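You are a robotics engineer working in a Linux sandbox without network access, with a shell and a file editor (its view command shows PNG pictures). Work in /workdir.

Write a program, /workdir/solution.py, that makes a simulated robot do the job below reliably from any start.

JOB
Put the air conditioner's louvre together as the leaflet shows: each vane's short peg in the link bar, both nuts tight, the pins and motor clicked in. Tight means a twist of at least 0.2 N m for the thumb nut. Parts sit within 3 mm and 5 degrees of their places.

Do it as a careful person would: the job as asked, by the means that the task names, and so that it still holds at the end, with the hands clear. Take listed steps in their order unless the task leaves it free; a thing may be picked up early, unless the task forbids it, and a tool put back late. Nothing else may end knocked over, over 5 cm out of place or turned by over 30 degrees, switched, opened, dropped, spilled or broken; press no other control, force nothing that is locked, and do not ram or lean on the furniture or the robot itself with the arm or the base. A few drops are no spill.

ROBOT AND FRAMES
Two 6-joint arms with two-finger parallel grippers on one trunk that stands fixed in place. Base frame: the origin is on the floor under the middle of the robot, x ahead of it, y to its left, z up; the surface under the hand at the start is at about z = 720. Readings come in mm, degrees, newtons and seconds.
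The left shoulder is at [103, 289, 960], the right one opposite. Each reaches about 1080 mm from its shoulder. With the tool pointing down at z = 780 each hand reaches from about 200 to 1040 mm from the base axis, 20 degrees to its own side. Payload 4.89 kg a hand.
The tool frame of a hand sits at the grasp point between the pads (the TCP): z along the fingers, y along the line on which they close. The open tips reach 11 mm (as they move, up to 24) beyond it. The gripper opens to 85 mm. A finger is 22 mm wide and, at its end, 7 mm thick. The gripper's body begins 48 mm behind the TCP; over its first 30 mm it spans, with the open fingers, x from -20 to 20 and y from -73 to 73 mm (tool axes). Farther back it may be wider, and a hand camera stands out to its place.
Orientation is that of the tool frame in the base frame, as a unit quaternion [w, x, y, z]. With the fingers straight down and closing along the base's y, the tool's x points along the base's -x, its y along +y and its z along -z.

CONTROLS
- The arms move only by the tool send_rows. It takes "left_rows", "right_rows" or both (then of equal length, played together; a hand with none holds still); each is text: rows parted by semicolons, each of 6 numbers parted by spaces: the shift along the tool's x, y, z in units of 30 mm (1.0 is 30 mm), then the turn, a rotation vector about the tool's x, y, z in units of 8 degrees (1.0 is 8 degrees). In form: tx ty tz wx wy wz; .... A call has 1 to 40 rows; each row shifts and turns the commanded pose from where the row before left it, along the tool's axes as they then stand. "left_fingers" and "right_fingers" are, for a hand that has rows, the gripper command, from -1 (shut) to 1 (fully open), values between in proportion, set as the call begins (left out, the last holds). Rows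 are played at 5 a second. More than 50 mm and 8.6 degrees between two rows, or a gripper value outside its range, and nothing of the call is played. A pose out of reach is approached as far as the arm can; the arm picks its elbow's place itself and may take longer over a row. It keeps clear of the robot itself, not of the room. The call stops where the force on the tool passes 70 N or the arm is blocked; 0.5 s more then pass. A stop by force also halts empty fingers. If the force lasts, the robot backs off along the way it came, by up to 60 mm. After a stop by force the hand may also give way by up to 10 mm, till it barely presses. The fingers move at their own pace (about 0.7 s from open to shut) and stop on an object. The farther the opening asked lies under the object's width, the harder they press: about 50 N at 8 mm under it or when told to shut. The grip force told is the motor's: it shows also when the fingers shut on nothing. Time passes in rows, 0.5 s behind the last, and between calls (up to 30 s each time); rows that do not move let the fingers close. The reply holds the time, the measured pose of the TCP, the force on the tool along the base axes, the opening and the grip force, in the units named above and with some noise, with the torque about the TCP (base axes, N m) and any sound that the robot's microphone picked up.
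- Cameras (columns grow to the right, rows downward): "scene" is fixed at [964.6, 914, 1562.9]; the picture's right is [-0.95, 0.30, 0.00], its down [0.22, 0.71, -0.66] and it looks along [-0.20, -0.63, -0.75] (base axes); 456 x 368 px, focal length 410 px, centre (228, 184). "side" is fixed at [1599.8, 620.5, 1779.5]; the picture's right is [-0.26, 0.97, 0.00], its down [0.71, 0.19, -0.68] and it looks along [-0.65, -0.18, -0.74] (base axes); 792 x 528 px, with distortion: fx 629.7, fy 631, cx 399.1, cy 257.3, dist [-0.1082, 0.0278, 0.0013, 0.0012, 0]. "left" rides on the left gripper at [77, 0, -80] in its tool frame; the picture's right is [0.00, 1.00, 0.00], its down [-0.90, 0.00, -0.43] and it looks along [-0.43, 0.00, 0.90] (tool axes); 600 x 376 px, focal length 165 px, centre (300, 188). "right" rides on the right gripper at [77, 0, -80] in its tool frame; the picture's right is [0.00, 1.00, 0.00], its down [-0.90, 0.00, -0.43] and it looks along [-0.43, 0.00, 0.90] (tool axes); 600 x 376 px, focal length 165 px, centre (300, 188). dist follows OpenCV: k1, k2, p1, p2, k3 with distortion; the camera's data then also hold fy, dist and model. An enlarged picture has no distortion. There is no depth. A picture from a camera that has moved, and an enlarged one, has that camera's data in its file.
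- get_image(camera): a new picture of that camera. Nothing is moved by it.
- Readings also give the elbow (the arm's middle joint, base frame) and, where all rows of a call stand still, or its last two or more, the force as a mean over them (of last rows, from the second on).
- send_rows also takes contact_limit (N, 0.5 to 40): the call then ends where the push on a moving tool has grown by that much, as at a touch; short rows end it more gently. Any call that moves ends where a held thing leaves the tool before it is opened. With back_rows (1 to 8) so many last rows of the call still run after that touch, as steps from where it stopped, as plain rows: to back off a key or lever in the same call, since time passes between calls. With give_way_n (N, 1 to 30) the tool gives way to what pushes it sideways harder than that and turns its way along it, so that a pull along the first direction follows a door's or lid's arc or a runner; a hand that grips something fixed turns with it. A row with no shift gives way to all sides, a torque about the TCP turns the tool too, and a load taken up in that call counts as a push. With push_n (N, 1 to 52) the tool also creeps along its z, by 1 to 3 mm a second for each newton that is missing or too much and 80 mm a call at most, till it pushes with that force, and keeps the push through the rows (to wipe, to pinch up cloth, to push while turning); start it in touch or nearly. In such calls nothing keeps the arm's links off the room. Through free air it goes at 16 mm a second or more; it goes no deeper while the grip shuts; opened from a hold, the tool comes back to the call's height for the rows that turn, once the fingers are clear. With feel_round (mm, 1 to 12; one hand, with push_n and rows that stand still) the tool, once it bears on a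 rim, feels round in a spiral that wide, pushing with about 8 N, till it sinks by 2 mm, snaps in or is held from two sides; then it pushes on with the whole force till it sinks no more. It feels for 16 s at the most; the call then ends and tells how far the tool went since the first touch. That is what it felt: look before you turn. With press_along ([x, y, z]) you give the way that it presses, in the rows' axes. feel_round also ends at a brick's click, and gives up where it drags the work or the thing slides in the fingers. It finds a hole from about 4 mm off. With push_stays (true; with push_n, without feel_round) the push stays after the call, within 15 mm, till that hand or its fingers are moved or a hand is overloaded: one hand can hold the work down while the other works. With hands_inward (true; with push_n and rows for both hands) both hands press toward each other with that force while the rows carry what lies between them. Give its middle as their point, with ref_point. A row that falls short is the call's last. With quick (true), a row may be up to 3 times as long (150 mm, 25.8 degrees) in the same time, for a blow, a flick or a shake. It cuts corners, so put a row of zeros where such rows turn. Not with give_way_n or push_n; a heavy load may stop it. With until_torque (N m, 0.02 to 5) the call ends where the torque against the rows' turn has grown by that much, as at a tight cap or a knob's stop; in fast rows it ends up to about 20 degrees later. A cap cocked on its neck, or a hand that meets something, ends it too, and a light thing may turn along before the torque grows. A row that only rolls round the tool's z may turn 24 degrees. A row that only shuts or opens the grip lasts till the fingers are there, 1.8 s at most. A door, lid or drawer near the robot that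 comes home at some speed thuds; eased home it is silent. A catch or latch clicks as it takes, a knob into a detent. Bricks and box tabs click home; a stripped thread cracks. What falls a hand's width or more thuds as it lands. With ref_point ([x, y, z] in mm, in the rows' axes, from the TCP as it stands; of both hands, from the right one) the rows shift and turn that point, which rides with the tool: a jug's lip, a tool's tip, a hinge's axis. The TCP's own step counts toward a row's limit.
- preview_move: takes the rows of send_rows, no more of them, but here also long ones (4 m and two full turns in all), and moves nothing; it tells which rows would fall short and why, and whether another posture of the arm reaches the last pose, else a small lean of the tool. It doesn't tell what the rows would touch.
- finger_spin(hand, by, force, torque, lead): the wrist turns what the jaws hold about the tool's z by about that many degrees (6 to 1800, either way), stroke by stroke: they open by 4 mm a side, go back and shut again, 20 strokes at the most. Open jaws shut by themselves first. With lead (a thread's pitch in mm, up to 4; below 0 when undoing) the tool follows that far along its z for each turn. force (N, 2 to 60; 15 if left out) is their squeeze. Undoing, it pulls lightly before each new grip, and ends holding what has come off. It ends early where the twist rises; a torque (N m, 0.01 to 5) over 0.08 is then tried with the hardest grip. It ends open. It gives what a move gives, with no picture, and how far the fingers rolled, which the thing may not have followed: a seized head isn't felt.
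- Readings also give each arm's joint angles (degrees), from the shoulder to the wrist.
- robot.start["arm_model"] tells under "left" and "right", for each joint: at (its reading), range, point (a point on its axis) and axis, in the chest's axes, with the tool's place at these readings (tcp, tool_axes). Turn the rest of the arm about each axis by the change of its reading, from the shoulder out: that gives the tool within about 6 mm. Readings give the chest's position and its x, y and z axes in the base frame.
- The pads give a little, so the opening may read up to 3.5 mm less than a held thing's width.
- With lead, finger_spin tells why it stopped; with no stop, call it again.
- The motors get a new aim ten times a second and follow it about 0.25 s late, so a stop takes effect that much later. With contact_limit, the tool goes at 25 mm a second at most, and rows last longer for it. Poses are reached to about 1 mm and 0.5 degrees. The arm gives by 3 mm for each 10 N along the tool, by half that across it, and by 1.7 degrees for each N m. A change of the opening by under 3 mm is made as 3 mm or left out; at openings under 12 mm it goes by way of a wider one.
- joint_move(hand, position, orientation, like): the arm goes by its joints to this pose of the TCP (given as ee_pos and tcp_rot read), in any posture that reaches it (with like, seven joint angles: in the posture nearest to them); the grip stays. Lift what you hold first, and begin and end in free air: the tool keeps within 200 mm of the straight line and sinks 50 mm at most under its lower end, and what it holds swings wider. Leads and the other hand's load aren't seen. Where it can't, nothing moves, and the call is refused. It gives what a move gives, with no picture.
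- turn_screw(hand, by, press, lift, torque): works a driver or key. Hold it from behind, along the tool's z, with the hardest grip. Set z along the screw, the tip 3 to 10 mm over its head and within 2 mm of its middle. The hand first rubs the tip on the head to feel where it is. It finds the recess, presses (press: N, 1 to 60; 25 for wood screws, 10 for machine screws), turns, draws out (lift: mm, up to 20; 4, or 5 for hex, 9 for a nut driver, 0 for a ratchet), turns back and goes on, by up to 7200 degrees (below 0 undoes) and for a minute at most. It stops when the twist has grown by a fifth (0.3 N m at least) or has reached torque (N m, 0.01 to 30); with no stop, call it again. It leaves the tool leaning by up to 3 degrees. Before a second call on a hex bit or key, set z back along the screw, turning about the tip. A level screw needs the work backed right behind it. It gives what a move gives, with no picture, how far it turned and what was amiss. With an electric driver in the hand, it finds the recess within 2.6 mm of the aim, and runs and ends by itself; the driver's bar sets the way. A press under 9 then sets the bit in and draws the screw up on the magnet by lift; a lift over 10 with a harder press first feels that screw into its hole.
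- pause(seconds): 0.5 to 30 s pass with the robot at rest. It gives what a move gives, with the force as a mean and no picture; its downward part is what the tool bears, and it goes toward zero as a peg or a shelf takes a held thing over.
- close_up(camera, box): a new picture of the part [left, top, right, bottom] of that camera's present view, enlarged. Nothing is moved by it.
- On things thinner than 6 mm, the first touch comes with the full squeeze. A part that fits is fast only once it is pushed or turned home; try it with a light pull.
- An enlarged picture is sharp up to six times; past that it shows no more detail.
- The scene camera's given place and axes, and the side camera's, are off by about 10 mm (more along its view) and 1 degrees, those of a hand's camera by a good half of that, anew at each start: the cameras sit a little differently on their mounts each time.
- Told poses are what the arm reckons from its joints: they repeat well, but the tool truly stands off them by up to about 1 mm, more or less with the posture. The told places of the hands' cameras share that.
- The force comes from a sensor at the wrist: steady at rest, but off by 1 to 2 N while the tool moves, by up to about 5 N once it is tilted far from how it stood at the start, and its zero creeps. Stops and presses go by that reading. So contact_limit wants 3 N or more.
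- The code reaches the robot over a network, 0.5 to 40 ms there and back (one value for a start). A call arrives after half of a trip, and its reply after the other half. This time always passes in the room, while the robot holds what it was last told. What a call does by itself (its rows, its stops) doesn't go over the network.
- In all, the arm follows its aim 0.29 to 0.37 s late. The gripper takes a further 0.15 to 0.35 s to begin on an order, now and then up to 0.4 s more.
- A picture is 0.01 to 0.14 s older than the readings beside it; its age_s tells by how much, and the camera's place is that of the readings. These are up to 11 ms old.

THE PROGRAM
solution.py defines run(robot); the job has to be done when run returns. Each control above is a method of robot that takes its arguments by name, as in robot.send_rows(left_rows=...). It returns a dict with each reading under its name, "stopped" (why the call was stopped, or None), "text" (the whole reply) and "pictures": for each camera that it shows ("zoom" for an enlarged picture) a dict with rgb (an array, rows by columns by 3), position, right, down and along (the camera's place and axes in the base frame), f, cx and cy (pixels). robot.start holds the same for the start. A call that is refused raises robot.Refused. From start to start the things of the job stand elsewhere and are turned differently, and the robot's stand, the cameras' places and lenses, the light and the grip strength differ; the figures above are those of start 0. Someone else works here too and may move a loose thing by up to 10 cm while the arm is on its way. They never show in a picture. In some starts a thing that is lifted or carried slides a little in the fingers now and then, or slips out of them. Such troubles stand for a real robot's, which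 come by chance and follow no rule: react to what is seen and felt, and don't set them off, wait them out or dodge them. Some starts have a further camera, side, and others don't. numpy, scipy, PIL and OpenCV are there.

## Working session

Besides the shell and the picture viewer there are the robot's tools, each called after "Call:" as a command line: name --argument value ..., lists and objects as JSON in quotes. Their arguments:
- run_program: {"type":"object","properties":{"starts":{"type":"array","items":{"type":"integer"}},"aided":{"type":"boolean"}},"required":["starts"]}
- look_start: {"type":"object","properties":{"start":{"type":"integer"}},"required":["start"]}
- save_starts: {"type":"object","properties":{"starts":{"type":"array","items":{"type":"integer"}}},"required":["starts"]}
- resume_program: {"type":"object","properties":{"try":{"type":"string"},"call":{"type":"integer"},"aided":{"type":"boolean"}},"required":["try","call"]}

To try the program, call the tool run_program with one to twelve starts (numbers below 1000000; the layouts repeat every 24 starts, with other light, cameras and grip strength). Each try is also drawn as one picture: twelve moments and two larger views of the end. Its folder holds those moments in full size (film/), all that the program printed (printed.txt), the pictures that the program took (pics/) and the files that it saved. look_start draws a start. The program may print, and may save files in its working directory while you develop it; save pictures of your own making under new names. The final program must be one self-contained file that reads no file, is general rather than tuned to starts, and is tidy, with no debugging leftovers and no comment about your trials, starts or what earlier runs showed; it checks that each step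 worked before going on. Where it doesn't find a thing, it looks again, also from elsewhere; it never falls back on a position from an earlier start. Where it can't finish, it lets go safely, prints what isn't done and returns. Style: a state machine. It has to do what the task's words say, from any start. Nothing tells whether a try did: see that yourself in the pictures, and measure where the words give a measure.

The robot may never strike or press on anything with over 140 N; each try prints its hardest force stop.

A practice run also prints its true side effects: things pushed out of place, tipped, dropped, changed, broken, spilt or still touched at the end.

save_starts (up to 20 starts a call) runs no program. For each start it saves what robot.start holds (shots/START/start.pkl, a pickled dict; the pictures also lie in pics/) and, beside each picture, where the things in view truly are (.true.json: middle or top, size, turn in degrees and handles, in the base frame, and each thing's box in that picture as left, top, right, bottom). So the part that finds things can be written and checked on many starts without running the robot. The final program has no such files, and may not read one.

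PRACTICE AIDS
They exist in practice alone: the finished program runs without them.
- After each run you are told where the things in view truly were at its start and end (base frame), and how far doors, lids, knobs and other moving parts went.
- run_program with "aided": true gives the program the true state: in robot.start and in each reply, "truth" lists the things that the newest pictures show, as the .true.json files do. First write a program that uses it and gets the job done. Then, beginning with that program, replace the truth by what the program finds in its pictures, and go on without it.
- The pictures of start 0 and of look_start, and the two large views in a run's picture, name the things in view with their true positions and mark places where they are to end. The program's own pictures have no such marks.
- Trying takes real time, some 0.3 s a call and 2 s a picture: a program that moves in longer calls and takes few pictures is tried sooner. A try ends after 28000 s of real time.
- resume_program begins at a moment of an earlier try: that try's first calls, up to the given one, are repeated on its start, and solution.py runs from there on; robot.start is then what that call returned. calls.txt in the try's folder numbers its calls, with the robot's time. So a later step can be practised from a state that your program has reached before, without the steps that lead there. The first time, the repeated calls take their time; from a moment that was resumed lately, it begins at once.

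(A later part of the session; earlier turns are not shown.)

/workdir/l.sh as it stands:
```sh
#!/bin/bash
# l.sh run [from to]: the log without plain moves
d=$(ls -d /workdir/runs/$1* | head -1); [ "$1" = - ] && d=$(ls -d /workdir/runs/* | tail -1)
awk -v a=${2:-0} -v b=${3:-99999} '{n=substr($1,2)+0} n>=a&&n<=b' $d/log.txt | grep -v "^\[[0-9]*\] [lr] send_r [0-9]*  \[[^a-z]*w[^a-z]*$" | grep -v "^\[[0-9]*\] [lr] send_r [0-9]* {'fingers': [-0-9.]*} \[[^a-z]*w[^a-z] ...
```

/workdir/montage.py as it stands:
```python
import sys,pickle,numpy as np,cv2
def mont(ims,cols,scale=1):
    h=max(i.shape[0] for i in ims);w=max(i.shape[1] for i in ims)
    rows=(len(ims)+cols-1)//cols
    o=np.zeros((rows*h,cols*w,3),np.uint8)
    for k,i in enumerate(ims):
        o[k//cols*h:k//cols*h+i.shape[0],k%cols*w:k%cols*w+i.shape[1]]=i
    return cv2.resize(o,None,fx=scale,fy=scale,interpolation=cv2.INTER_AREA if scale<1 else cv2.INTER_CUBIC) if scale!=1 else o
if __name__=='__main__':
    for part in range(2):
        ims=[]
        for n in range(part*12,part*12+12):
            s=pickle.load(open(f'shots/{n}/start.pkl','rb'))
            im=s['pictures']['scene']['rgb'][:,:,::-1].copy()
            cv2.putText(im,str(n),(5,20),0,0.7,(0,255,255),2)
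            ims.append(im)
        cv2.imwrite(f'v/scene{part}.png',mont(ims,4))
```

```bash
cd /workdir && cat src/65_skills*; cat dev/lib2.py
```

```text
# ---------------------------------------------------------------- measuring at close range

FINE = (3, 2.2, 1.5, 1, 0.8, 0.6, 0.5, 0.4)     # how far edges are looked for, round by round
UNLIKELY = (0.012, 0.003)       # the support that a pose has to gain for each mm and degree off the expected one
IN_HAND, IN_OTHER_HAND = (4, 0.5, 4, 5, 10, 5), (1, 1, 1, 1.5, 1.5, 1.5)        # how far a pose may be off
ON_TABLE, IN_FRAME = (3, 3, 0.5, 0.03, 0.03, 1), (1.5, 1.5, 3, 2, 2, 4)


def corners_of(shape, pose, margin=6):
    """Points that a picture has to take in to show the whole body."""
    balls = placed(evenly(shape.balls, 60), pose)
    return (balls[:, None, :3] + (balls[:, 3:, None] + margin) * np.vstack([np.eye(3), -np.eye(3)])).reshape(-1, 3)


def track(shape, expected, view, slack, anchor, turns, shifts):
    """The pose of a body that is expected at a pose but may have turned and shifted about the anchor, and how sure it is."""
    starts = []
    for rotation in turns:
        start = anchor @ Pose(R=rotation) @ anchor.inverse() @ expected
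        scores = view.agreement(shape, start, shifts @ anchor.R.T, 3)
        starts.append((scores.max(), start.shifted(anchor.R @ shifts[scores.argmax()])))
    options = []
    for start in [expected] + [start for _, start in sorted(starts, key=lambda entry: -entry[0])[:3]]:
        pose, quality = fit(shape, start, [view], FINE, slack, anchor)
        options.append((pose, quality - np.dot(anchor.gap_to(pose @ expected.inverse() @ anchor), UNLIKELY)))
    return max(options, key=lambda option: option[1])


def check_hold(arm):
    if not -3.5 < arm.width - arm.grasp.width < 2.5:
        raise Setback(f"the {arm.load.name} is not in the {arm.name} hand as it should be")


def locate_load(arm, tool, view, slack):
    """The pose of the arm's load in a picture of either hand. The load may have slid or swung between the pads."""
    pose, quality = track(arm.load.shape, tool @ arm.grasp.pose.inverse(), view, slack, tool.shifted(18 * tool.z),
                          [turn(EY, pitch) for pitch in np.arange(-40, 41, 2.5)],
                          grid(np.arange(-12, 12.1, 1), [0], np.arange(-6, 12.1, 1)))
    if quality < DOUBTFUL:
        raise Setback(f"the {arm.load.name} is not seen in the {arm.name} hand")
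    return pose


def measure_load(arm, view):
    """Finds from a picture of the hand's own camera how the load sits in the fingers, unless these hide it."""
    check_hold(arm)
    if len(view.outline(arm.load.shape, arm.load_pose)[0]) >= 20:
        arm.grasp = Grasp(arm.grasp.grip, locate_load(arm, view.tool, view, IN_HAND).inverse() @ view.tool)


def look_at_load(arm, screens=()):
    measure_load(arm, arm.look_at(corners_of(arm.load.shape, arm.load_pose), screens))


def measure_frame(cell, view, place):
    """Renews the frame's pose from what the picture shows round that place in it."""
    frame = cell.frame
    pose, quality = track(frame.kind.shape, frame.pose, view, ON_TABLE, frame.pose @ place,
                          [turn(EZ, yaw) for yaw in np.arange(-8, 8.1, 1)], grid(range(-10, 11), range(-10, 11), [0]))
    if quality < DOUBTFUL + 0.1:
        cell.is_frame_lost = True
        raise Setback("the frame is not where it was")
    frame.pose = Pose(pose.p, turn(EZ, bearing(pose.x)))


def measure_fitted(cell, kind, place):
    """Looks at the part at that place, if need be from several sides; gives its pose from the place, or None."""
    middle, view = (cell.frame.pose @ place)(kind.shape.bounds[0]), None
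    arm = min(cell.arms, key=lambda arm: np.linalg.norm(arm.pose.p - middle))
    for _ in range(3):
        if view or np.linalg.norm(arm.pose.p - middle) > 150:
            arm = cell.nearest_arm(middle)
            cell.travel(arm, cell.vantage(arm, middle, 200 + kind.shape.bounds[1], view))
        target = cell.frame.pose @ place
        view = arm.look_at(corners_of(kind.shape, target, 35), [(kind.shape, target)])
        measure_frame(cell, view, place)
        target, view.screens[1:] = cell.frame.pose @ place, cell.screens()
        pose, quality = track(kind.shape, target, view, IN_FRAME, target, [np.eye(3)], np.outer(np.arange(0, 11, 0.5), EZ))
        if quality > DOUBTFUL:
            return target.inverse() @ pose
    return None


# ---------------------------------------------------------------- picking up, passing on and moving aside

SQUEEZE = {VANE: 6, LINK: 6}        # by how much the opening asked is too small, where not by the most
HARD_SQUEEZE = 10
STILL = [np.zeros(6)]


def close_on(arm, kind, width, goal):
    """Goes the last of the way to a grasp, stopping at a touch, and shuts the fingers; backs off if that fails."""
    opening = arm.asked
    arm.arrive(goal.shifted(-24 * goal.z))
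    left = arm.feel_toward(goal, 2.5)
    if left < 3.5:
        if left:
            arm.shift(-1.0 * goal.z)
        arm.grip(width - SQUEEZE.get(kind, HARD_SQUEEZE))
        if -3.5 < arm.width - width < 2.5:
            return
        arm.grip(opening)
    arm.shift(-BACK_OFF * goal.z, 12)
    raise Setback(f"the fingers did not get {'hold of' if left < 3.5 else 'down to'} the {kind.name}")


def let_go(arm, way):
    arm.grip(arm.width + 8)
    arm.load = None
    arm.shift(way, 10)


def pick_up(cell, pick):
    thing, arm, grasp = pick.thing, pick.arm, pick.grasp
    goal = thing.pose @ grasp.pose
    cell.tried.append(goal)
    cell.travel(arm, goal.shifted(-BACK_OFF * goal.z), pick.opening)
    view = arm.look_at(corners_of(*thing.body), cell.bodies(without=thing))
    pose, quality = fit(thing.kind.shape, thing.pose, [view], FINE[1:], (1, 1, 0.4, 2, 2, 2), Pose(goal.p))
    if quality < 0.6 * thing.support:
        raise Setback(f"the {thing.kind.name} is no longer where it was seen")
    close_on(arm, thing.kind, grasp.width, goal.shifted(pose(grasp.tips) - thing.pose(grasp.tips)))
    cell.parts.remove(thing)
    arm.load, arm.grasp = thing.kind, Grasp(grasp.grip, pose.inverse() @ arm.pose)
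    if arm.shift(20 * EZ, 5, contact_limit=20) or arm.shift(45 * EZ, 15):
        cell.parts.append(thing)
        let_go(arm, -BACK_OFF * goal.z)
        raise Setback(f"the {thing.kind.name} did not come up")
    look_at_load(arm)


def hand_over(cell, giver, target):
    """Passes the load to the other hand; gives whether there was a way to do so."""
    taker, kind = cell.other(giver), giver.load
    for _ in range(3):
        plan = next_pass(cell, giver, target)
        if plan is None:
            return False
        taking, pose = plan
        cell.travel(giver, pose @ giver.grasp.pose)
        look_at_load(giver)
        goal = giver.load_pose @ taking.pose
        if hands_gap(giver.grasp, taking) > 1 and taker.reaches(goal, -BACK_OFF * goal.z):
            cell.travel(taker, goal.shifted(-BACK_OFF * goal.z), taking.width + 2 * MARGINS[0])
            view = taker.look_at(corners_of(kind.shape, giver.load_pose, 10), [(giver.hand, giver.pose)])
            pose = locate_load(giver, giver.pose, view, IN_OTHER_HAND)
            if max(goal.gap_to(pose @ taking.pose)) < 4:
                break
            giver.grasp = Grasp(giver.grasp.grip, pose.inverse() @ giver.pose)
    else:
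        raise Setback(f"the {kind.name} does not keep its place in the {giver.name} hand")
    close_on(taker, kind, taking.width, pose @ taking.pose)
    taker.load, taker.grasp = kind, Grasp(taking.grip, pose.inverse() @ taker.pose)
    let_go(giver, -BACK_OFF * giver.pose.z)
    cell.park(giver)
    look_at_load(taker)
    return True


def lay_down(cell, arm):
    goal = resting_place(cell, arm)
    cell.travel(arm, goal.shifted(BACK_OFF * EZ))
    arm.feel_toward(goal.shifted(-1.5 * EZ), 4)
    cell.parts.append(Thing(arm.load, arm.load_pose))
    let_go(arm, BACK_OFF * EZ)


def drag(cell, arm, pose, shift):
    """Sets the fingertips on a thing and drags it along."""
    cell.tried.append(pose.shifted(shift))
    cell.travel(arm, pose.shifted(BACK_OFF * EZ), STRADDLE)
    arm.arrive(pose.shifted(12 * EZ))
    if arm.feel_toward(pose.shifted(-8 * EZ), 1.0):
        arm.shift(shift, 2.5, contact_limit=10)
    arm.shift(4 * EZ, 1)
    arm.shift(BACK_OFF * EZ, 15)


def slide_frame(cell, shift):
    """Takes the frame by a post and slides it over the table."""
    grasps = [pointing_down([x, 0, POST_HEIGHT + 4], facing) for x in STUDS for facing in (0, 180)]
    options = [(np.linalg.norm(cell.frame.pose(grasp.p) - arm.base), arm, grasp) for grasp in grasps for arm in cell.arms
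               if all(arm.reaches((cell.frame.pose @ grasp).shifted(by), 70 * EZ) for by in (0, shift))]
    if not options:
        raise Setback("no hand reaches a post of the frame")
    _, arm, grasp = min(options, key=lambda option: option[0])

    def look():
        around = cell.frame.pose(grasp.p + grid((-60, 60), (-60, 60), (-120, 20)))
        measure_frame(cell, arm.look_at(around), Pose(grasp.p))

    cell.travel(arm, (cell.frame.pose @ grasp).shifted(70 * EZ), POST_WIDTH + 2 * MARGINS[0])
    look()
    close_on(arm, cell.frame.kind, POST_WIDTH, cell.frame.pose @ grasp)
    start = arm.pose.p
    arm.shift(shift, 4, contact_limit=25)
    cell.frame.pose = cell.frame.pose.shifted((arm.pose.p - start) * [1, 1, 0])
    cell.frame_shift += (arm.pose.p - start) * [1, 1, 0]
    let_go(arm, 70 * EZ)
    look()


def draw_out(arm, way):
    """Stops pushing and moves the hand that way, unless something holds it back; gives whether it came free."""
    arm.aim = arm.pose
    arm.follow([], rest=2)
    return not arm.shift(way, 4, contact_limit=TOUCH + 1)


def back_out(cell, arm):
    """Takes a hand that is close to something a little away: along its fingers or upward, as there is more room."""
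    arm.aim = arm.pose
    if cell.clearance(arm, arm.joints) > ROOM:
        return
    options = []
    for way in (-BACK_OFF * arm.pose.z, BACK_OFF * EZ):
        stops = [arm.solve(arm.pose.shifted(share * way)) for share in (0.15, 0.4, 1)]
        if all(joints is not None for joints in stops):
            options.append((sum(cell.clearance(arm, joints) for joints in stops), way))
    if options:
        way = max(options, key=lambda option: option[0])[1]
        if not draw_out(arm, way):
            let_go(arm, -BACK_OFF * arm.pose.z)


# ---------------------------------------------------------------- fitting

ENTRY = {LINK: CHANNEL_DEPTH, VANE: 16, RAIL: 22, NUT: 12, PIN: SHANK, MOTOR: SHANK}      # height at the first touch
ENTERED = {LINK: 2.5, VANE: 2.5, RAIL: 2.5, NUT: 8.5, PIN: 11, MOTOR: 11}       # height at which the hand may let go
PROBES = ((0, 0), (0, 0), (1.5, 0), (-1.5, 0), (0, 1.3), (0, -1.3))             # where it is tried, from its place
SNUG, TIGHT = 0.06, 0.32        # N m
HOLD_DOWN = 25      # the push that keeps the frame from turning along with a nut


def lookout(cell, arm, seat):
    """Where the load hangs, from its seat, while the camera sees it and the seat: over it, or else beside it."""
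    height = ENTRY[arm.load] + 7
    for aside in {VANE: (0, -65, 70), RAIL: (-65, 70)}.get(arm.load, ()):
        offset = aside * cell.frame.pose.y + (height + 12 * bool(aside)) * EZ
        tool = (seat @ arm.grasp.pose).shifted(offset)
        eye, marks = cell.frame.pose.local(tool(CAMERA_MOUNT.p)), cell.frame.pose.local(seat.p + np.array([8 * EZ, offset]))
        if (arm.reaches(tool, (CLEAR_OF_FRAME[arm.load] - offset[2]) * EZ)
                and not cell.frame.kind.shape.hides(eye, marks, 2).any()):
            return offset
    return height * EZ


def look_at_seat(cell, arm, place):
    """Measures the load and the frame round its place in one picture; gives the pose in which the load is to end."""
    shape = arm.load.shape
    around = np.vstack([corners_of(shape, arm.load_pose), corners_of(shape, cell.frame.pose @ place, 35)])
    view = arm.look_at(around, cell.screens())
    measure_load(arm, view)
    view.screens.append((shape, arm.load_pose))
    measure_frame(cell, view, place)
    return cell.frame.pose @ place


def line_up(cell, arm, place):
    """Brings the load close to its place; gives the place as it is turned for this grasp."""
    kind = arm.load
    seat = min(seats(arm, kind, arm.grasp, cell.frame.pose @ place),
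               key=lambda pose: abs(arm.solve(pose @ arm.grasp.pose)[5]))
    low, place = lookout(cell, arm, seat), cell.frame.pose.inverse() @ seat
    cell.travel(arm, (seat @ arm.grasp.pose).shifted([*low[:2], CLEAR_OF_FRAME[kind]]))
    arm.arrive((look_at_seat(cell, arm, place) @ arm.grasp.pose).shifted(low))
    look_at_seat(cell, arm, place)
    return place


def rolls(*stretches):
    """Twists that roll the tool, from pairs of degrees a row and number of rows."""
    return [np.r_[0, 0, 0, 0, 0, np.radians(angle)] for angle, count in stretches for _ in range(count)]


def insert(cell, arm, place):
    """Lowers the load into its place and lets go of it. Where it lands on the rim, it is lifted and aimed anew."""
    kind, place = arm.load, line_up(cell, arm, place)

    def height():
        return (cell.frame.pose @ place).local(arm.load_pose.p)[2]

    for probe in PROBES:
        goal = (cell.frame.pose @ place @ arm.grasp.pose).shifted(cell.frame.pose.R[:, :2] @ probe)
        arm.arrive(goal.shifted((ENTRY[kind] + 3) * EZ))
        arm.feel_toward(goal.shifted(-3 * EZ), 2, 12)
        if kind in (VANE, NUT) and ENTERED[kind] < height() < max(ENTRY[kind] - 6, 11):
            arm.press(4 if kind is VANE else 10, rolls((1.5, 7), (-1.5, 14), (1.5, 7)))
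        look_at_seat(cell, arm, place)
        excess = height() - ENTRY[kind]
        if height() < ENTERED[kind] or not draw_out(arm, (3 - excess) * EZ):
            let_go(arm, 45 * EZ)
            return
        if abs(excess) < 4:     # it stood on the rim, which tells its distance better than the picture does
            sight = arm.load_pose.p - arm.pose(arm.mount.p)
            arm.grasp = Grasp(arm.grasp.grip, arm.load_pose.shifted(-excess * sight / sight[2]).inverse() @ arm.pose)
    raise Setback(f"the {kind.name} did not go in")


def over_place(cell, place, height):
    """An arm, and the pose of its tool straight over a place in the frame with the fingers closing across the frame."""
    poses = [cell.frame.pose @ pointing_down(place.p + height * EZ, facing) for facing in (0, 180)]
    options = [(arm.pose.gap_to(pose), arm, pose) for arm in cell.arms for pose in poses if arm.reaches(pose, 30 * EZ)]
    if not options:
        raise Setback("no hand reaches over the frame")
    return min(options, key=lambda option: sum(option[0]))[1:]


def tighten(cell, place, offset):
    """Spins down the nut that sits at that offset from its place, then turns it on till the wrist feels it tight."""
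    width = GRIPS[NUT][0].width
    arm, pose = over_place(cell, place, offset.p[2] + 10 + fingertip(width))
    pose = pose.shifted(cell.frame.pose.R @ (offset.p * [1, 1, 0]))
    cell.travel(arm, pose.shifted(30 * EZ), width + 10)
    if arm.feel_toward(pose, 3) > 3:
        raise Setback("the fingers did not get down to the thumb nut")
    for _ in range(4):
        if arm.call("finger_spin", hand=arm.name, by=1080, lead=1.0, torque=SNUG, force=15)["stopped"]:
            break
    arm.unwind()
    zero, twist = arm.read("wrist_torque")[2], 0.0
    arm.grip(width - HARD_SQUEEZE)
    for _ in range(10):
        arm.press(HOLD_DOWN, 3 * STILL + rolls((0.5, 8 if twist > 2 * SNUG else 14)))
        twist = arm.read("wrist_torque")[2] - zero
        if twist > TIGHT or not arm.is_holding:
            break
    let_go(arm, 45 * EZ)
    if twist < TIGHT:
        raise Setback("the thumb nut did not come tight")


def press_home(cell, kind, place, offset):
    """Presses with the shut fingertips on the head of the pin or motor that sits at that offset from its place."""
    arm, pose = over_place(cell, place, offset.p[2] + GRIPS[kind][0].high + fingertip(0))
    cell.travel(arm, pose.shifted(15 * EZ), 0)
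    arm.feel_toward(pose.shifted(-3 * EZ), 2)
    arm.press(52, 10 * STILL)
    arm.shift(10 * EZ, 5)
    arm.shift(20 * EZ, width=40)

import pickle,time,os,sys
np.set_printoptions(precision=2,suppress=True,linewidth=170,legacy='1.25')
NFIT=[0]; T0=time.time(); NCALL=[0]; RESUME=None
LOG=open('log.txt','a',buffering=1)
def log(*a): print('[%d]'%NCALL[0],*a,file=LOG)
_print=print
def print(*a,**k):
    if 'file' in k: return _print(*a,**k)
    log('>>>',*a)
    if not str(a[0]).startswith('Done'): _print('[%d]'%NCALL[0],' '.join(map(str,a))[:150])
KINDS={k.name:k for k in (PARTS_TRAY,VANE_TRAY)+PARTS}; SHAPES={id(k.shape):k.name for k in KINDS.values()}
_call=Arm.call
def _logged(self,control,**k):
    r=_call(self,control,**k); NCALL[0]+=1
    if control!='close_up':
        rows=k.get(self.name+'_rows',''); opts={a.split('_')[-1] if a.endswith('fingers') else a:round(b,2) if isinstance(b,float) else b for a,b in k.items() if not a.endswith('_rows')}
        log(self.name[0],control[:6],rows.count(';')+1,opts or '',self.pose.p,'w%.1f'%self.width,'F',self.read('ft_force'),'STOP '+str(r['stopped'])[11:95] if r.get('stopped') else '',
            ' | '.join(l for l in r['text'].split('\n') if not l.startswith(('left','right','chest','clock','stopped'))))
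    return r
Arm.call=_logged
def overlay(views,bodies,text,name):
    ims=[]
    for v in views:
        im=(255*(v.rgb[:,:,::-1]/255.)**.7).astype(np.uint8)
        for shape,pose in bodies:
            for r in v.match(shape,pose,0.5):
                ok=r[8]>0.1 and abs(r[6])<0.35+0.8*r[7]
                cv2.circle(im,tuple(int(x) for x in np.round(v.project(r[:3])*8)),7,(0,255,0) if ok else (0,0,255),-1,cv2.LINE_AA,3)
        cv2.putText(im,text,(5,15),0,0.5,(0,255,255),1); ims.append(im)
    os.makedirs('fits',exist_ok=True)
    for i,im in enumerate(ims): cv2.imwrite('fits/%s%s.jpg'%(name,'abcdefgh'[i] if len(ims)>1 else ''),im)
def report(who,shape,start,views,anchor,pose,q):
    a=anchor or start; tw=Pose().twist_to(a.inverse()@pose@start.inverse()@a); name='%04d'%NCALL[0]+'_'+who[:9]
    log('   fit',who,SHAPES.get(id(shape),'frame'),'q%.2f'%q,'d',tw[:3],np.degrees(tw[3:])); overlay(views,[(shape,pose)],'%s %.2f'%(name,q),name)
_fit,_track=fit,track
def fit(shape,start,views,reaches,slack,anchor=None):
    pose,q=_fit(shape,start,views,reaches,slack,anchor); who=sys._getframe(1).f_code.co_name
    if who in('pick_up','hand_over'): report(who,shape,start,views,anchor,pose,q)
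    if who=='calibrate': log('calibrated %.2f'%q)
    return pose,q
def track(shape,start,view,slack,anchor,turns,shifts):
    pose,q=_track(shape,start,view,slack,anchor,turns,shifts); report(sys._getframe(1).f_code.co_name.replace('measure_',''),shape,start,[view],anchor,pose,q); return pose,q
def desc(k,g): return 'grip%d slant %d tips %s'%(GRIPS[k].index(g.grip),angle_between(g.pose.z,-EZ),np.round(g.tips,1))
def brief(T): return '; '.join('%s %d,%d,%d/%d q%d'%(t.kind.name.split()[-1],*t.middle,angle_between(t.pose.z,EZ),100*t.support) for t in T)
VIEWS=[]; _view_of,_survey,_inspect,_best_pick=Cell.view_of,Cell.survey,Cell.inspect,best_pick
def view_of(s,*a,**k): VIEWS.append(_view_of(s,*a,**k)); del VIEWS[:-8]; return VIEWS[-1]
def keep(name,V): pickle.dump([dict(rgb=v.rgb,f=v.f,cx=v.centre[0]+.5,cy=v.centre[1]+.5,cam=(v.camera.p,v.camera.R),tool=(v.tool.p,v.tool.R),w=50) for v in V],open(name,'wb'))
def survey(s):
    try: _survey(s)
    finally: keep('survey_%d.pkl'%NCALL[0],VIEWS)
    log('survey frame',s.frame.pose.p,'%.1f'%bearing(s.frame.pose.x),brief([s.frame,*s.trays,*s.parts]))
def inspect(s,t):
    P=_inspect(s,t); log('inspected',t,brief(P)); n='%04d_inspect'%NCALL[0]; overlay(VIEWS[-2:],[p.body for p in s.parts],n,n); return P
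def best_pick(c,T,target):
    t=time.process_time(); p=_best_pick(c,T,target)
    log('pick',*((p.arm.name,desc(p.thing.kind,p.grasp),'lean %d'%angle_between((p.thing.pose@p.grasp.pose).z,-EZ),'open',p.opening,'cost %.0f'%p.cost,p.thing.middle) if p else ['none']),'cpu %.1f'%(time.process_time()-t)); return p
Cell.view_of,Cell.survey,Cell.inspect=view_of,survey,inspect
def store(j,name):
    c=j.cell; T=lambda L:[(t.kind.name,t.pose.p,t.pose.R,t.support) for t in L if t]; os.makedirs('states',exist_ok=True)
    pickle.dump(dict(call=NCALL[0],state=name,frame=T([c.frame]),trays=T(c.trays),parts=T(c.parts),steps=c.steps_done,surveys=c.surveys,shift=c.frame_shift,tried=[(p.p,p.R) for p in c.tried],
        job=dict(to_fit=j.to_fit,inserted=j.inserted,securings=j.securings,is_tight=j.is_tight,troubles=j.troubles,fumbles=j.fumbles),
        arms=[((a.mount.p,a.mount.R),a.load and (a.load.name,GRIPS[a.load].index(a.grasp.grip),a.grasp.pose.p,a.grasp.pose.R),a.asked) for a in c.arms]),open('states/%d.pkl'%NCALL[0],'wb'))
def restore(j,path):
    c=j.cell; d=pickle.load(open(path,'rb')); K={**KINDS,'frame':frame_after(d['steps'])}; T=lambda L:[Thing(K[a],Pose(p,R),s) for a,p,R,s in L]
    NCALL[0]=d['call']; c.frame=(T(d['frame'])+[None])[0]; c.trays=T(d['trays']); c.parts=T(d['parts']); c.steps_done=d['steps']; c.surveys=d['surveys']; c.frame_shift=d['shift']; c.tried=[Pose(*p) for p in d['tried']]
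    if c.trays: c.surroundings[1:]=[(BACKGROUND,c.far_side())]
    j.__dict__.update(d['job'])
    for a,(m,l,w) in zip(c.arms,d['arms']):
        a.mount=Pose(*m); a.asked=w; a.is_calibrated=True
        if l: a.load=KINDS[l[0]]; a.grasp=Grasp(GRIPS[a.load][l[1]],Pose(l[2],l[3]))
    return d['state']
class Halt(Exception): pass
STOP=lambda j,name: False
PREP=lambda j: None
def _wrap(name):
    f=getattr(Job,name)
    def g(s):
        if name=='calibrate' and RESUME and not NCALL[0]:
            st=restore(s,'/workdir/runs/'+RESUME); return PREP(s) or getattr(s,st)
        a=s.holder; log('==',name,'step',s.cell.steps_done,'t%.0f'%s.cell.arms[0].readings['clock'],*([a.name,desc(a.load,a.grasp)] if a else []))
        if name in('plan','carry','check','survey','recover'): store(s,name)
        if STOP(s,name): raise Halt()
        return f(s)
    setattr(Job,name,g)
for _n in [n for n,f in vars(Job).items() if callable(f) and n not in('run','__init__')]: _wrap(_n)
def run(robot):
    try: Job(robot).run()
    except Halt: pass
    except Exception as e:
        import traceback; tb=traceback.extract_tb(e.__traceback__); m=('CRASH',repr(e),' < '.join(f'{f.name}:{f.lineno}' for f in tb[::-1][:7])); _print(*m); log(*m)
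    finally: log('wall %.0f cpu %.0f'%(time.time()-T0,time.process_time()))
```

```bash
cd /workdir && for s in 48 50 53 60; do tail -1 runs/021_start$s/log.txt; done; ls runs/021_start60 | head -30; ./l.sh 021_start60 375 470
```

```text
[907] wall 4007 cpu 265
[893] wall 4152 cpu 503
[274] wall 844 cpu 229
[895] wall 4250 cpu 265
calls.txt
film
film.png
fits
log.txt
pics
printed.txt
solution.py
states
survey_24.pkl
[376] fit locate_load vane q0.91 d [0.49 -0.09 -0.73] [4.8 -0.63 5.31]
[376] == carry step 7 t852 right grip3 slant 135 tips [-8.6 5.7 32.6]
[378] fit locate_load vane q0.99 d [-0.03 0.03 -0.06] [-0.47 -0.12 -0.53]
[380] fit locate_load vane q0.91 d [0.75 -0.23 -0.1 ] [-0.13 -0.4 -0.24]
[382] l send_r 10 {cl: 4.0} [519.6 22.3 854.3] w51.9 F [-0.8 -0.5 -0.4] 
[387] fit locate_load vane q0.89 d [-0.69 0.25 1.51] [0.02 0.27 -0.38]
[387] == carry step 7 t872 left grip0 slant 0 tips [-0.7 4.6 87.1]
[387] == fit step 7 t872 left grip0 slant 0 tips [-0.7 4.6 87.1]
[389] fit locate_load vane q0.96 d [-0.09 -0.01 -0.1 ] [-0.03 0.14 -0.02]
[389] fit frame frame q0.90 d [0.43 0.48 0.18] [-0. 0. 0.11]
[391] fit locate_load vane q0.92 d [0.03 0.23 -0.2 ] [-0.2 -0.12 4.87]
[391] fit frame frame q0.88 d [-0.04 -0.29 0.04] [0. 0. -0.14]
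[393] l send_r 12 {cl: 12} [688.7 292.8 853.7] w38.9 F [-1.2 -0.4 4.5] 
[394] fit locate_load vane q0.83 d [2.16 -0.67 2.14] [0.81 11.15 -1.24]
[394] fit frame frame q0.98 d [1.87 0.1 0.04] [-0. 0. 0.19]
[396] == check step 7 t895
[397] fit frame frame q0.91 d [0.38 0.05 -0.09] [-0. 0. 0.1]
[397] fit fitted vane q0.91 d [-1.31 -0.13 0.24] [0.24 -0.51 2.96]
[397] >>> Done: vane (8 of 18)
[397] == plan step 8 t895
[397] == choose step 8 t895
[401] inspected [583.8 36.17 740.95] pin 516,-32,731/89 q95; pin 516,-91,731/90 q92; motor 427,-8,741/0 q84
[401] >>> Setback: the top rail is not where it was seen
[401] == recover step 8 t899
[401] == plan step 8 t899
[401] == choose step 8 t899
[405] inspected [583.8 36.17 740.95] pin 516,-32,731/90 q95
[405] >>> Setback: the top rail is not where it was seen
[405] == recover step 8 t905
[405] == plan step 8 t905
[405] == choose step 8 t905
[409] inspected [583.8 36.17 740.95] rail 560,60,741/1 q100; pin 516,-32,732/89 q95
[409] pick left grip0 slant 0 tips [0. -0. -3.] lean 1 open 47 cost 18 [560.48 60.82 741.5 ] cpu 0.5
[409] == take step 8 t912
[411] fit pick_up top rail q0.91 d [-0.13 0.44 0.06] [0.35 0.29 -0.03]
[413] l send_r 10 {cl: 4.0} [559.8 61.7 757.2] w46.7 F [0.2 -0.3 -0.3] 
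[415] l send_r 4 {cl: 20} [559.3 61.6 777.2] w33.9 F [0.5 0.5 -1.5] 
[417] fit locate_load top rail q0.92 d [0.02 0.14 0.75] [0.88 0.19 -0.06]
[417] == carry step 8 t929 left grip0 slant 0 tips [0.4 -0. -2.3]
[417] == fit step 8 t929 left grip0 slant 0 tips [0.4 -0. -2.3]
[419] fit locate_load top rail q0.97 d [0.03 -0.1 0.01] [-0.01 0.03 0.02]
[419] fit frame frame q0.86 d [-1.65 0.06 0.01] [0. -0. 0.02]
[421] fit locate_load top rail q0.95 d [-0.02 0.02 0.05] [0.23 0.01 -0. ]
[421] fit frame frame q0.85 d [-0.09 0.02 0.01] [0. -0. -0.]
[423] l send_r 14 {cl: 12} [770.7 234.9 888.2] w33.9 F [0. -0.8 4.3] 
[424] fit locate_load top rail q0.95 d [0.08 0.11 -0.05] [-0.08 -0.13 -0.08]
[424] fit frame frame q1.00 d [0. 0.01 -0. ] [0. -0. -0.15]
[426] == check step 8 t944
[427] fit frame frame q1.00 d [0.14 -0.02 -0.06] [0. -0. 0.04]
[427] fit fitted top rail q0.91 d [-0.22 -0.61 -0.3 ] [-0.12 0.38 -0.05]
[427] >>> Done: top rail (9 of 18)
[427] == plan step 9 t944
[427] == choose step 9 t944
[432] inspected [397.12 -46.45 732.82] pin 421,-108,726/87 q92; pin 516,-91,730/89 q87; nut 397,-46,732/2 q96; pin 516,-32,730/90 q95; motor 426,-8,740/0 q84
[432] pick left grip0 slant 0 tips [0. 0. 9.7] lean 2 open 40 cost 18 [397.69 -46.5 732.73] cpu 2.3
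[432] == take step 9 t952
[435] fit pick_up thumb nut q0.98 d [0.1 0.26 0.02] [-0.84 1.65 -0.02]
[437] l send_r 10 {cl: 4.0} [396.1 -46.8 757.6] w39.7 F [0.8 0.3 -0.5] 
[439] l send_r 5 {cl: 20} [396.2 -46.9 778.1] w26.7 F [-0.1 -0.7 -1. ] 
[441] fit locate_load thumb nut q0.99 d [-0.45 -0.16 0.65] [0.51 0.27 -0.01]
[441] == carry step 9 t973 left grip0 slant 2 tips [0.1 -0.3 10.3]
[441] == fit step 9 t973 left grip0 slant 2 tips [0.1 -0.3 10.3]
[443] fit locate_load thumb nut q0.99 d [-0.02 -0.11 -0.09] [-0.72 1.07 0.14]
[443] fit frame frame q0.84 d [-0.8 0.55 -0.08] [-0. -0. -0.37]
[445] fit locate_load thumb nut q0.98 d [-0.02 -0.01 0.03] [-0.17 -0.15 0.02]
[445] fit frame frame q0.81 d [0.1 0.31 0.15] [-0. -0. 0.32]
[447] l send_r 10 {cl: 12} [878.3 151.1 917.7] w26.7 F [-0.1 -0.2 0.7] STOP row 10 touch; the comma 
[448] fit locate_load thumb nut q0.98 d [0.09 0. -0.01] [-0.04 0.34 0.01]
[448] fit frame frame q1.00 d [0.18 -0.03 0. ] [0. -0. 0.8]
[450] == check step 9 t987
[451] fit frame frame q0.96 d [-0.29 0.48 0.14] [-0. -0. -0.81]
[451] fit fitted thumb nut q0.93 d [0.41 -0.55 5.41] [-0.29 -0.82 0. ]
[451] == screw_down step 9 t987
[453] l send_r 10 {cl: 4.0} [879.8 149.2 917.3] w38.0 F [0. -0.3 0.5] 
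[454] l finger 1 {'hand': 'left', 'by': 1080, 'lead': 1.0, 'torque': 0.06, 'force': 15} [879.2 151.1 915.8] w40.9 F [0. 0.4 -1.4] fingers rolled: 1020.0 | strokes: 7
[455] l finger 1 {'hand': 'left', 'by': 1080, 'lead': 1.0, 'torque': 0.06, 'force': 15} [879.3 149.5 914.1] w40.9 F [0.9 -0.6 -0.7] fingers rolled: 900.0 | strokes: 6
[456] l finger 1 {'hand': 'left', 'by': 1080, 'lead': 1.0, 'torque': 0.06, 'force': 15} [878.8 149.5 913.4] w40.3 F [0.1 -0.8 -1.3] STOP t the wrist rose to the torque asked for fingers rolled: 226.0 | strokes: 4
[459] l send_r 17 {'push_n': 25} [879.2 149.1 910.7] w25.5 F [-4.7 1.8 23.7] 
[460] l send_r 17 {'push_n': 25} [879.1 148.8 910. ] w25.5 F [-2.7 -0.6 23.8] 
[461] l send_r 11 {'push_n': 25} [879.2 148.8 909.8] w25.5 F [-3.9 -1.3 24. ] 
[462] l send_r 11 {'push_n': 25} [879.3 148.7 909.7] w26.1 F [-3.1 -1.4 25.1] 
[463] l send_r 11 {'push_n': 25} [879.3 148.6 909.2] w26.1 F [-3.2 -1.2 24.3] 
[465] == check step 9 t1188
[466] fit frame frame q0.93 d [-0.35 0.82 0.06] [-0. -0. -0.47]
[466] fit fitted thumb nut q0.95 d [1.25 -0.36 0.17] [0.43 -1.42 0. ]
[466] >>> Done: thumb nut (10 of 18)
[466] == plan step 10 t1188
[466] == choose step 10 t1188
```

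```bash
cd /workdir && cat runs/021_start60/printed.txt | tail -30; python3 f.py 021_start60 419-427 3 0.8; ls runs/021_start60/film; cat f.py
```

```text
[282] Setback: the right arm has no clear way
[284] Setback: the right arm has no clear way
[286] Setback: the right arm has no clear way
[348] Setback: the vane is not where it was seen
[401] Setback: the top rail is not where it was seen
[405] Setback: the top rail is not where it was seen
[569] Setback: the fingers did not get hold of the pin
[895] The louvre is together.
00_0s.png
01_72s.png
02_122s.png
03_210s.png
04_346s.png
05_480s.png
06_739s.png
07_970s.png
08_1305s.png
09_1610s.png
10_1881s.png
11_2206s.png
import sys,glob,os
from montage import *
run=sorted(glob.glob('runs/*'))[-1] if sys.argv[1]=='-' else glob.glob('runs/'+sys.argv[1]+'*')[0]
rs=[(int(p.split('-')[0]),int(p.split('-')[-1])) for p in sys.argv[2].split(',')]
fs=[f for f in sorted(glob.glob(run+'/fits/*.jpg')) if any(a<=int(os.path.basename(f)[:4])<=b for a,b in rs)]
cv2.imwrite('v/a.png',mont([cv2.imread(f) for f in fs],int(sys.argv[3]) if len(sys.argv)>3 else 3,float(sys.argv[4]) if len(sys.argv)>4 else .8))
```

View /workdir/runs/021_start60/film.png

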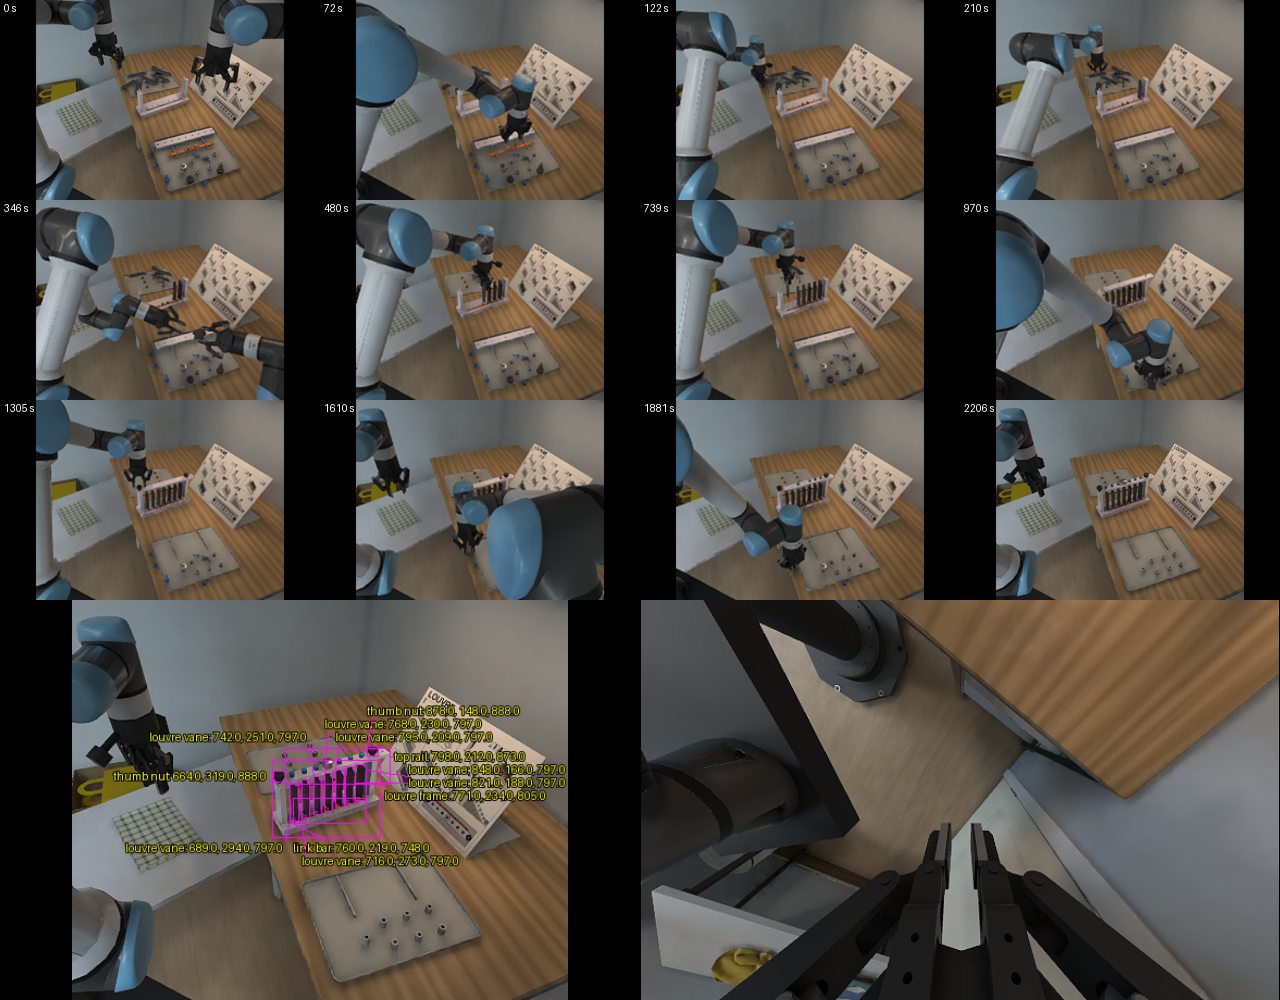

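View /workdir/v/a.png

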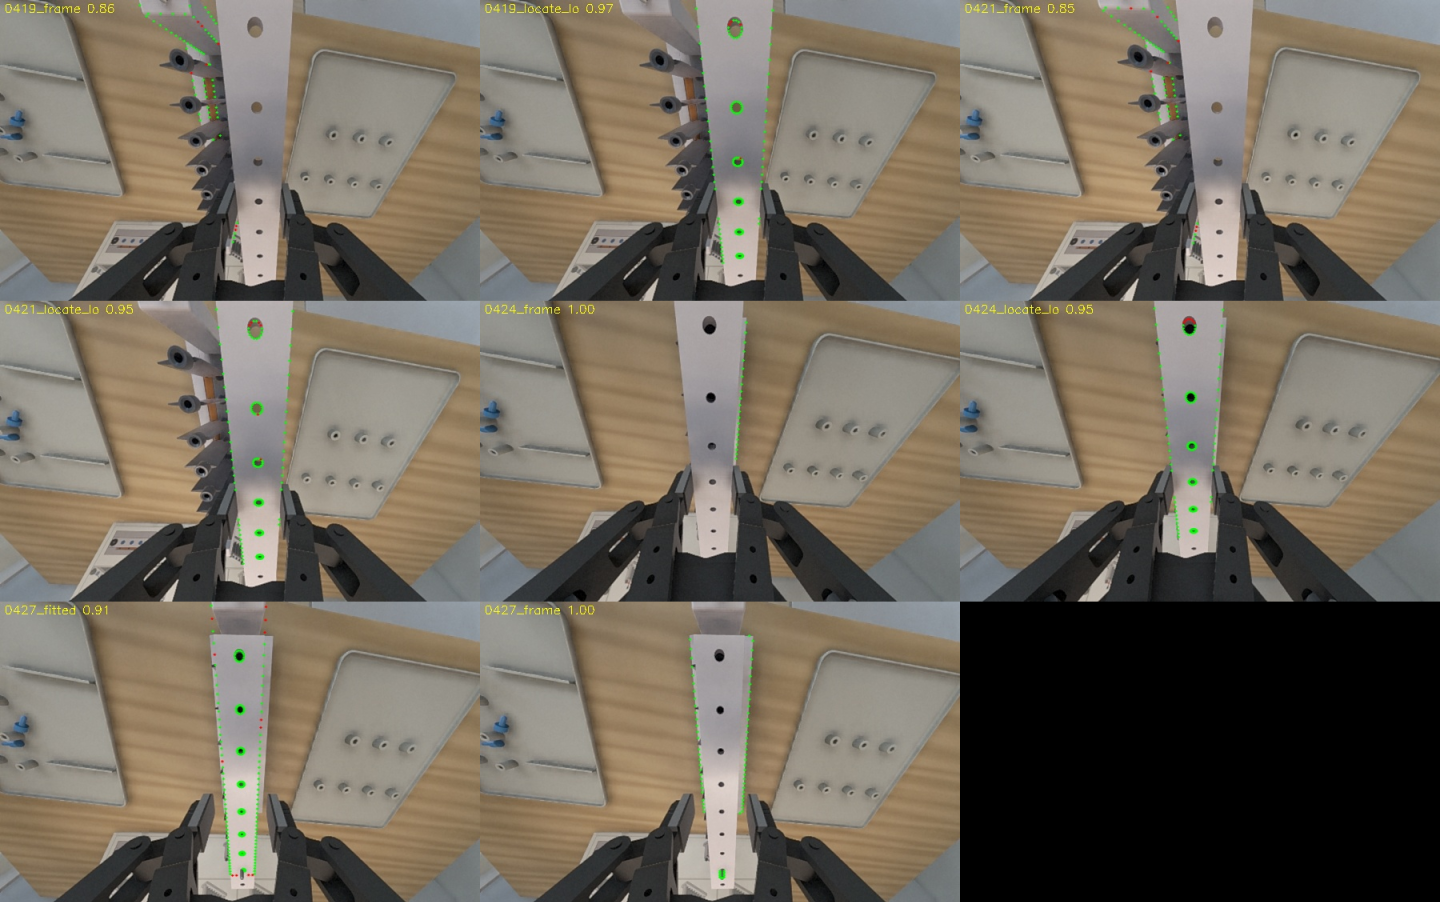

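```bash
cd /workdir && ./l.sh 021_start60 265 300; echo ....; ./l.sh 021_start60 340 356;  echo ....; ./l.sh 021_start60 558 582
```

```text
[265] fit locate_load vane q0.91 d [0.57 0.05 -0.13] [0.07 1.17 2.85]
[265] fit frame frame q0.97 d [-0.6 -0.15 0.06] [0. -0. -0.05]
[267] == check step 5 t593
[268] fit frame frame q0.97 d [0.46 -0.01 -0.08] [0. 0. -0.01]
[268] fit fitted vane q0.91 d [0.11 0.15 0.1 ] [-0.25 0.4 -0.89]
[268] >>> Done: vane (6 of 18)
[268] == plan step 6 t593
[268] == choose step 6 t593
[272] inspected [1080.08 381.54 734.57] vane 1074,381,742/98 q84; vane 1088,417,733/88 q68
[272] pick left grip2 slant 75 tips [5.8 2.7 -17.9] lean 34 open 20 cost 56 [1074.32 381.12 742.04] cpu 6.8
[272] == take step 6 t598
[274] fit pick_up vane q0.88 d [-0.1 0.49 0.19] [-0.11 -0.45 -0.18]
[276] l send_r 10 {cl: 4.0} [1054.8 438.6 767.4] w20.0 F [0.8 0.9 0. ] 
[278] l send_r 5 {cl: 20} [1054.8 438.4 787.1] w6.7 F [0.8 1.1 -1.1] 
[280] fit locate_load vane q0.89 d [0.3 0.41 -0.36] [3.99 0.79 -1.16]
[280] == carry step 6 t620 left grip2 slant 74 tips [6. 2.2 -18.5]
[282] fit locate_load vane q0.86 d [-0.45 -0.03 0.49] [0.53 -0.27 -0.05]
[282] >>> Setback: the right arm has no clear way
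[282] == recover step 6 t630 left grip2 slant 74 tips [5.7 2. -17.9]
[282] == carry step 6 t630 left grip2 slant 74 tips [5.7 2. -17.9]
[284] fit locate_load vane q0.87 d [-1.78 -0.03 2.2 ] [2.21 0.07 -0.54]
[284] >>> Setback: the right arm has no clear way
[284] == recover step 6 t634 left grip2 slant 74 tips [4.2 1.2 -15.6]
[284] == carry step 6 t634 left grip2 slant 74 tips [4.2 1.2 -15.6]
[286] fit locate_load vane q0.93 d [0.28 0.03 -0.26] [-0.03 -0.13 -0.01]
[286] >>> Setback: the right arm has no clear way
[286] == recover step 6 t637 left grip2 slant 74 tips [4.4 1.3 -15.9]
[286] == carry step 6 t637 left grip2 slant 74 tips [4.4 1.3 -15.9]
[288] l send_r 13 {cl: 4.0} [522. 6.2 750.8] w6.7 F [-0.4 0.7 1.6] 
[290] == plan step 6 t655
[290] == choose step 6 t655
[294] inspected [466.47 32.94 736.22] vane 460,23,732/90 q90; pin 515,-32,731/89 q93; pin 516,-91,732/90 q81; pin 395,96,727/89 q93; pin 434,144,727/89 q90; motor 426,-8,741/0 q82
[294] pick left grip1 slant 89 tips [3.7 1.6 122.5] lean 0 open 28 cost 30 [460.57 23.11 732.82] cpu 2.5
[294] == take step 6 t659
[296] fit pick_up vane q0.90 d [0.09 0.01 0.03] [0.12 0.27 0.04]
[298] l send_r 10 {cl: 4.0} [406.4 71.2 755.3] w28.1 F [0.5 0.4 -0.3] 
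[300] l send_r 4 {cl: 20} [405.5 70.9 774.9] w13.9 F [0. 0.1 -1.4] 
....
[341] l send_r 20 {cl: 4.0} [1084.6 418.7 762.4] w9.6 F [0.6 0.6 1.6] STOP row 16 touch; the comma 
[342] l send_r 32 {cl: 10} [1045.2 348.8 761.3] w9.9 F [0.6 2.1 1.4] 
[344] == plan step 7 t782
[344] == choose step 7 t782
[348] inspected [1048.04 348.97 734.09] vane 1054,402,740/79 q92
[348] >>> Setback: the vane is not where it was seen
[348] == recover step 7 t788
[348] == plan step 7 t788
[348] == choose step 7 t788
[352] inspected [1054.76 402.14 740.28] vane 1054,401,741/78 q93
[352] pick left grip1 slant 75 tips [6. -2.3 121. ] lean 24 open 28 cost 47 [1054.63 401.86 741. ] cpu 3.0
[352] == take step 7 t795
[354] fit pick_up vane q0.94 d [-0.56 0.16 -0.07] [0.08 -0.76 0. ]
[356] l send_r 10 {cl: 4.0} [1054.2 474.2 772. ] w27.5 F [0.9 1.2 0.3] 
....
[561] inspected [434.27 144.82 726.75] pin 434,144,727/90 q91; pin 395,97,727/91 q88
[561] pick right grip1 slant 89 tips [2. -0. -12.8] lean 0 open 13 cost 38 [434.18 144.96 727.38] cpu 5.6
[561] == take step 12 t1559
[564] fit pick_up pin q0.98 d [-0.3 -0.39 0.22] [0.22 -0.58 0.14]
[566] r send_r 10 {cl: 4.0} [429.6 140.5 750.8] w13.9 F [-0.2 0.5 1. ] 
[569] >>> Setback: the fingers did not get hold of the pin
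[569] == recover step 12 t1585
[569] == plan step 12 t1585
[569] == choose step 12 t1585
[574] inspected [434.18 144.96 727.38] pin 431,149,726/90 q94; pin 395,97,726/91 q90
[574] pick right grip1 slant 75 tips [1.9 -0. -16.5] lean 15 open 19 cost 41 [431.54 149.56 726.68] cpu 4.6
[574] == take step 12 t1595
[577] fit pick_up pin q0.97 d [0.15 0.02 0.23] [0.05 -0.25 0.19]
[579] r send_r 10 {cl: 4.0} [428.9 147.2 749.5] w18.8 F [-1.7 1.6 3.3] 
[581] r send_r 5 {cl: 20} [428.7 147. 768.5] w6.1 F [-0.4 0.7 -0.5] 
```

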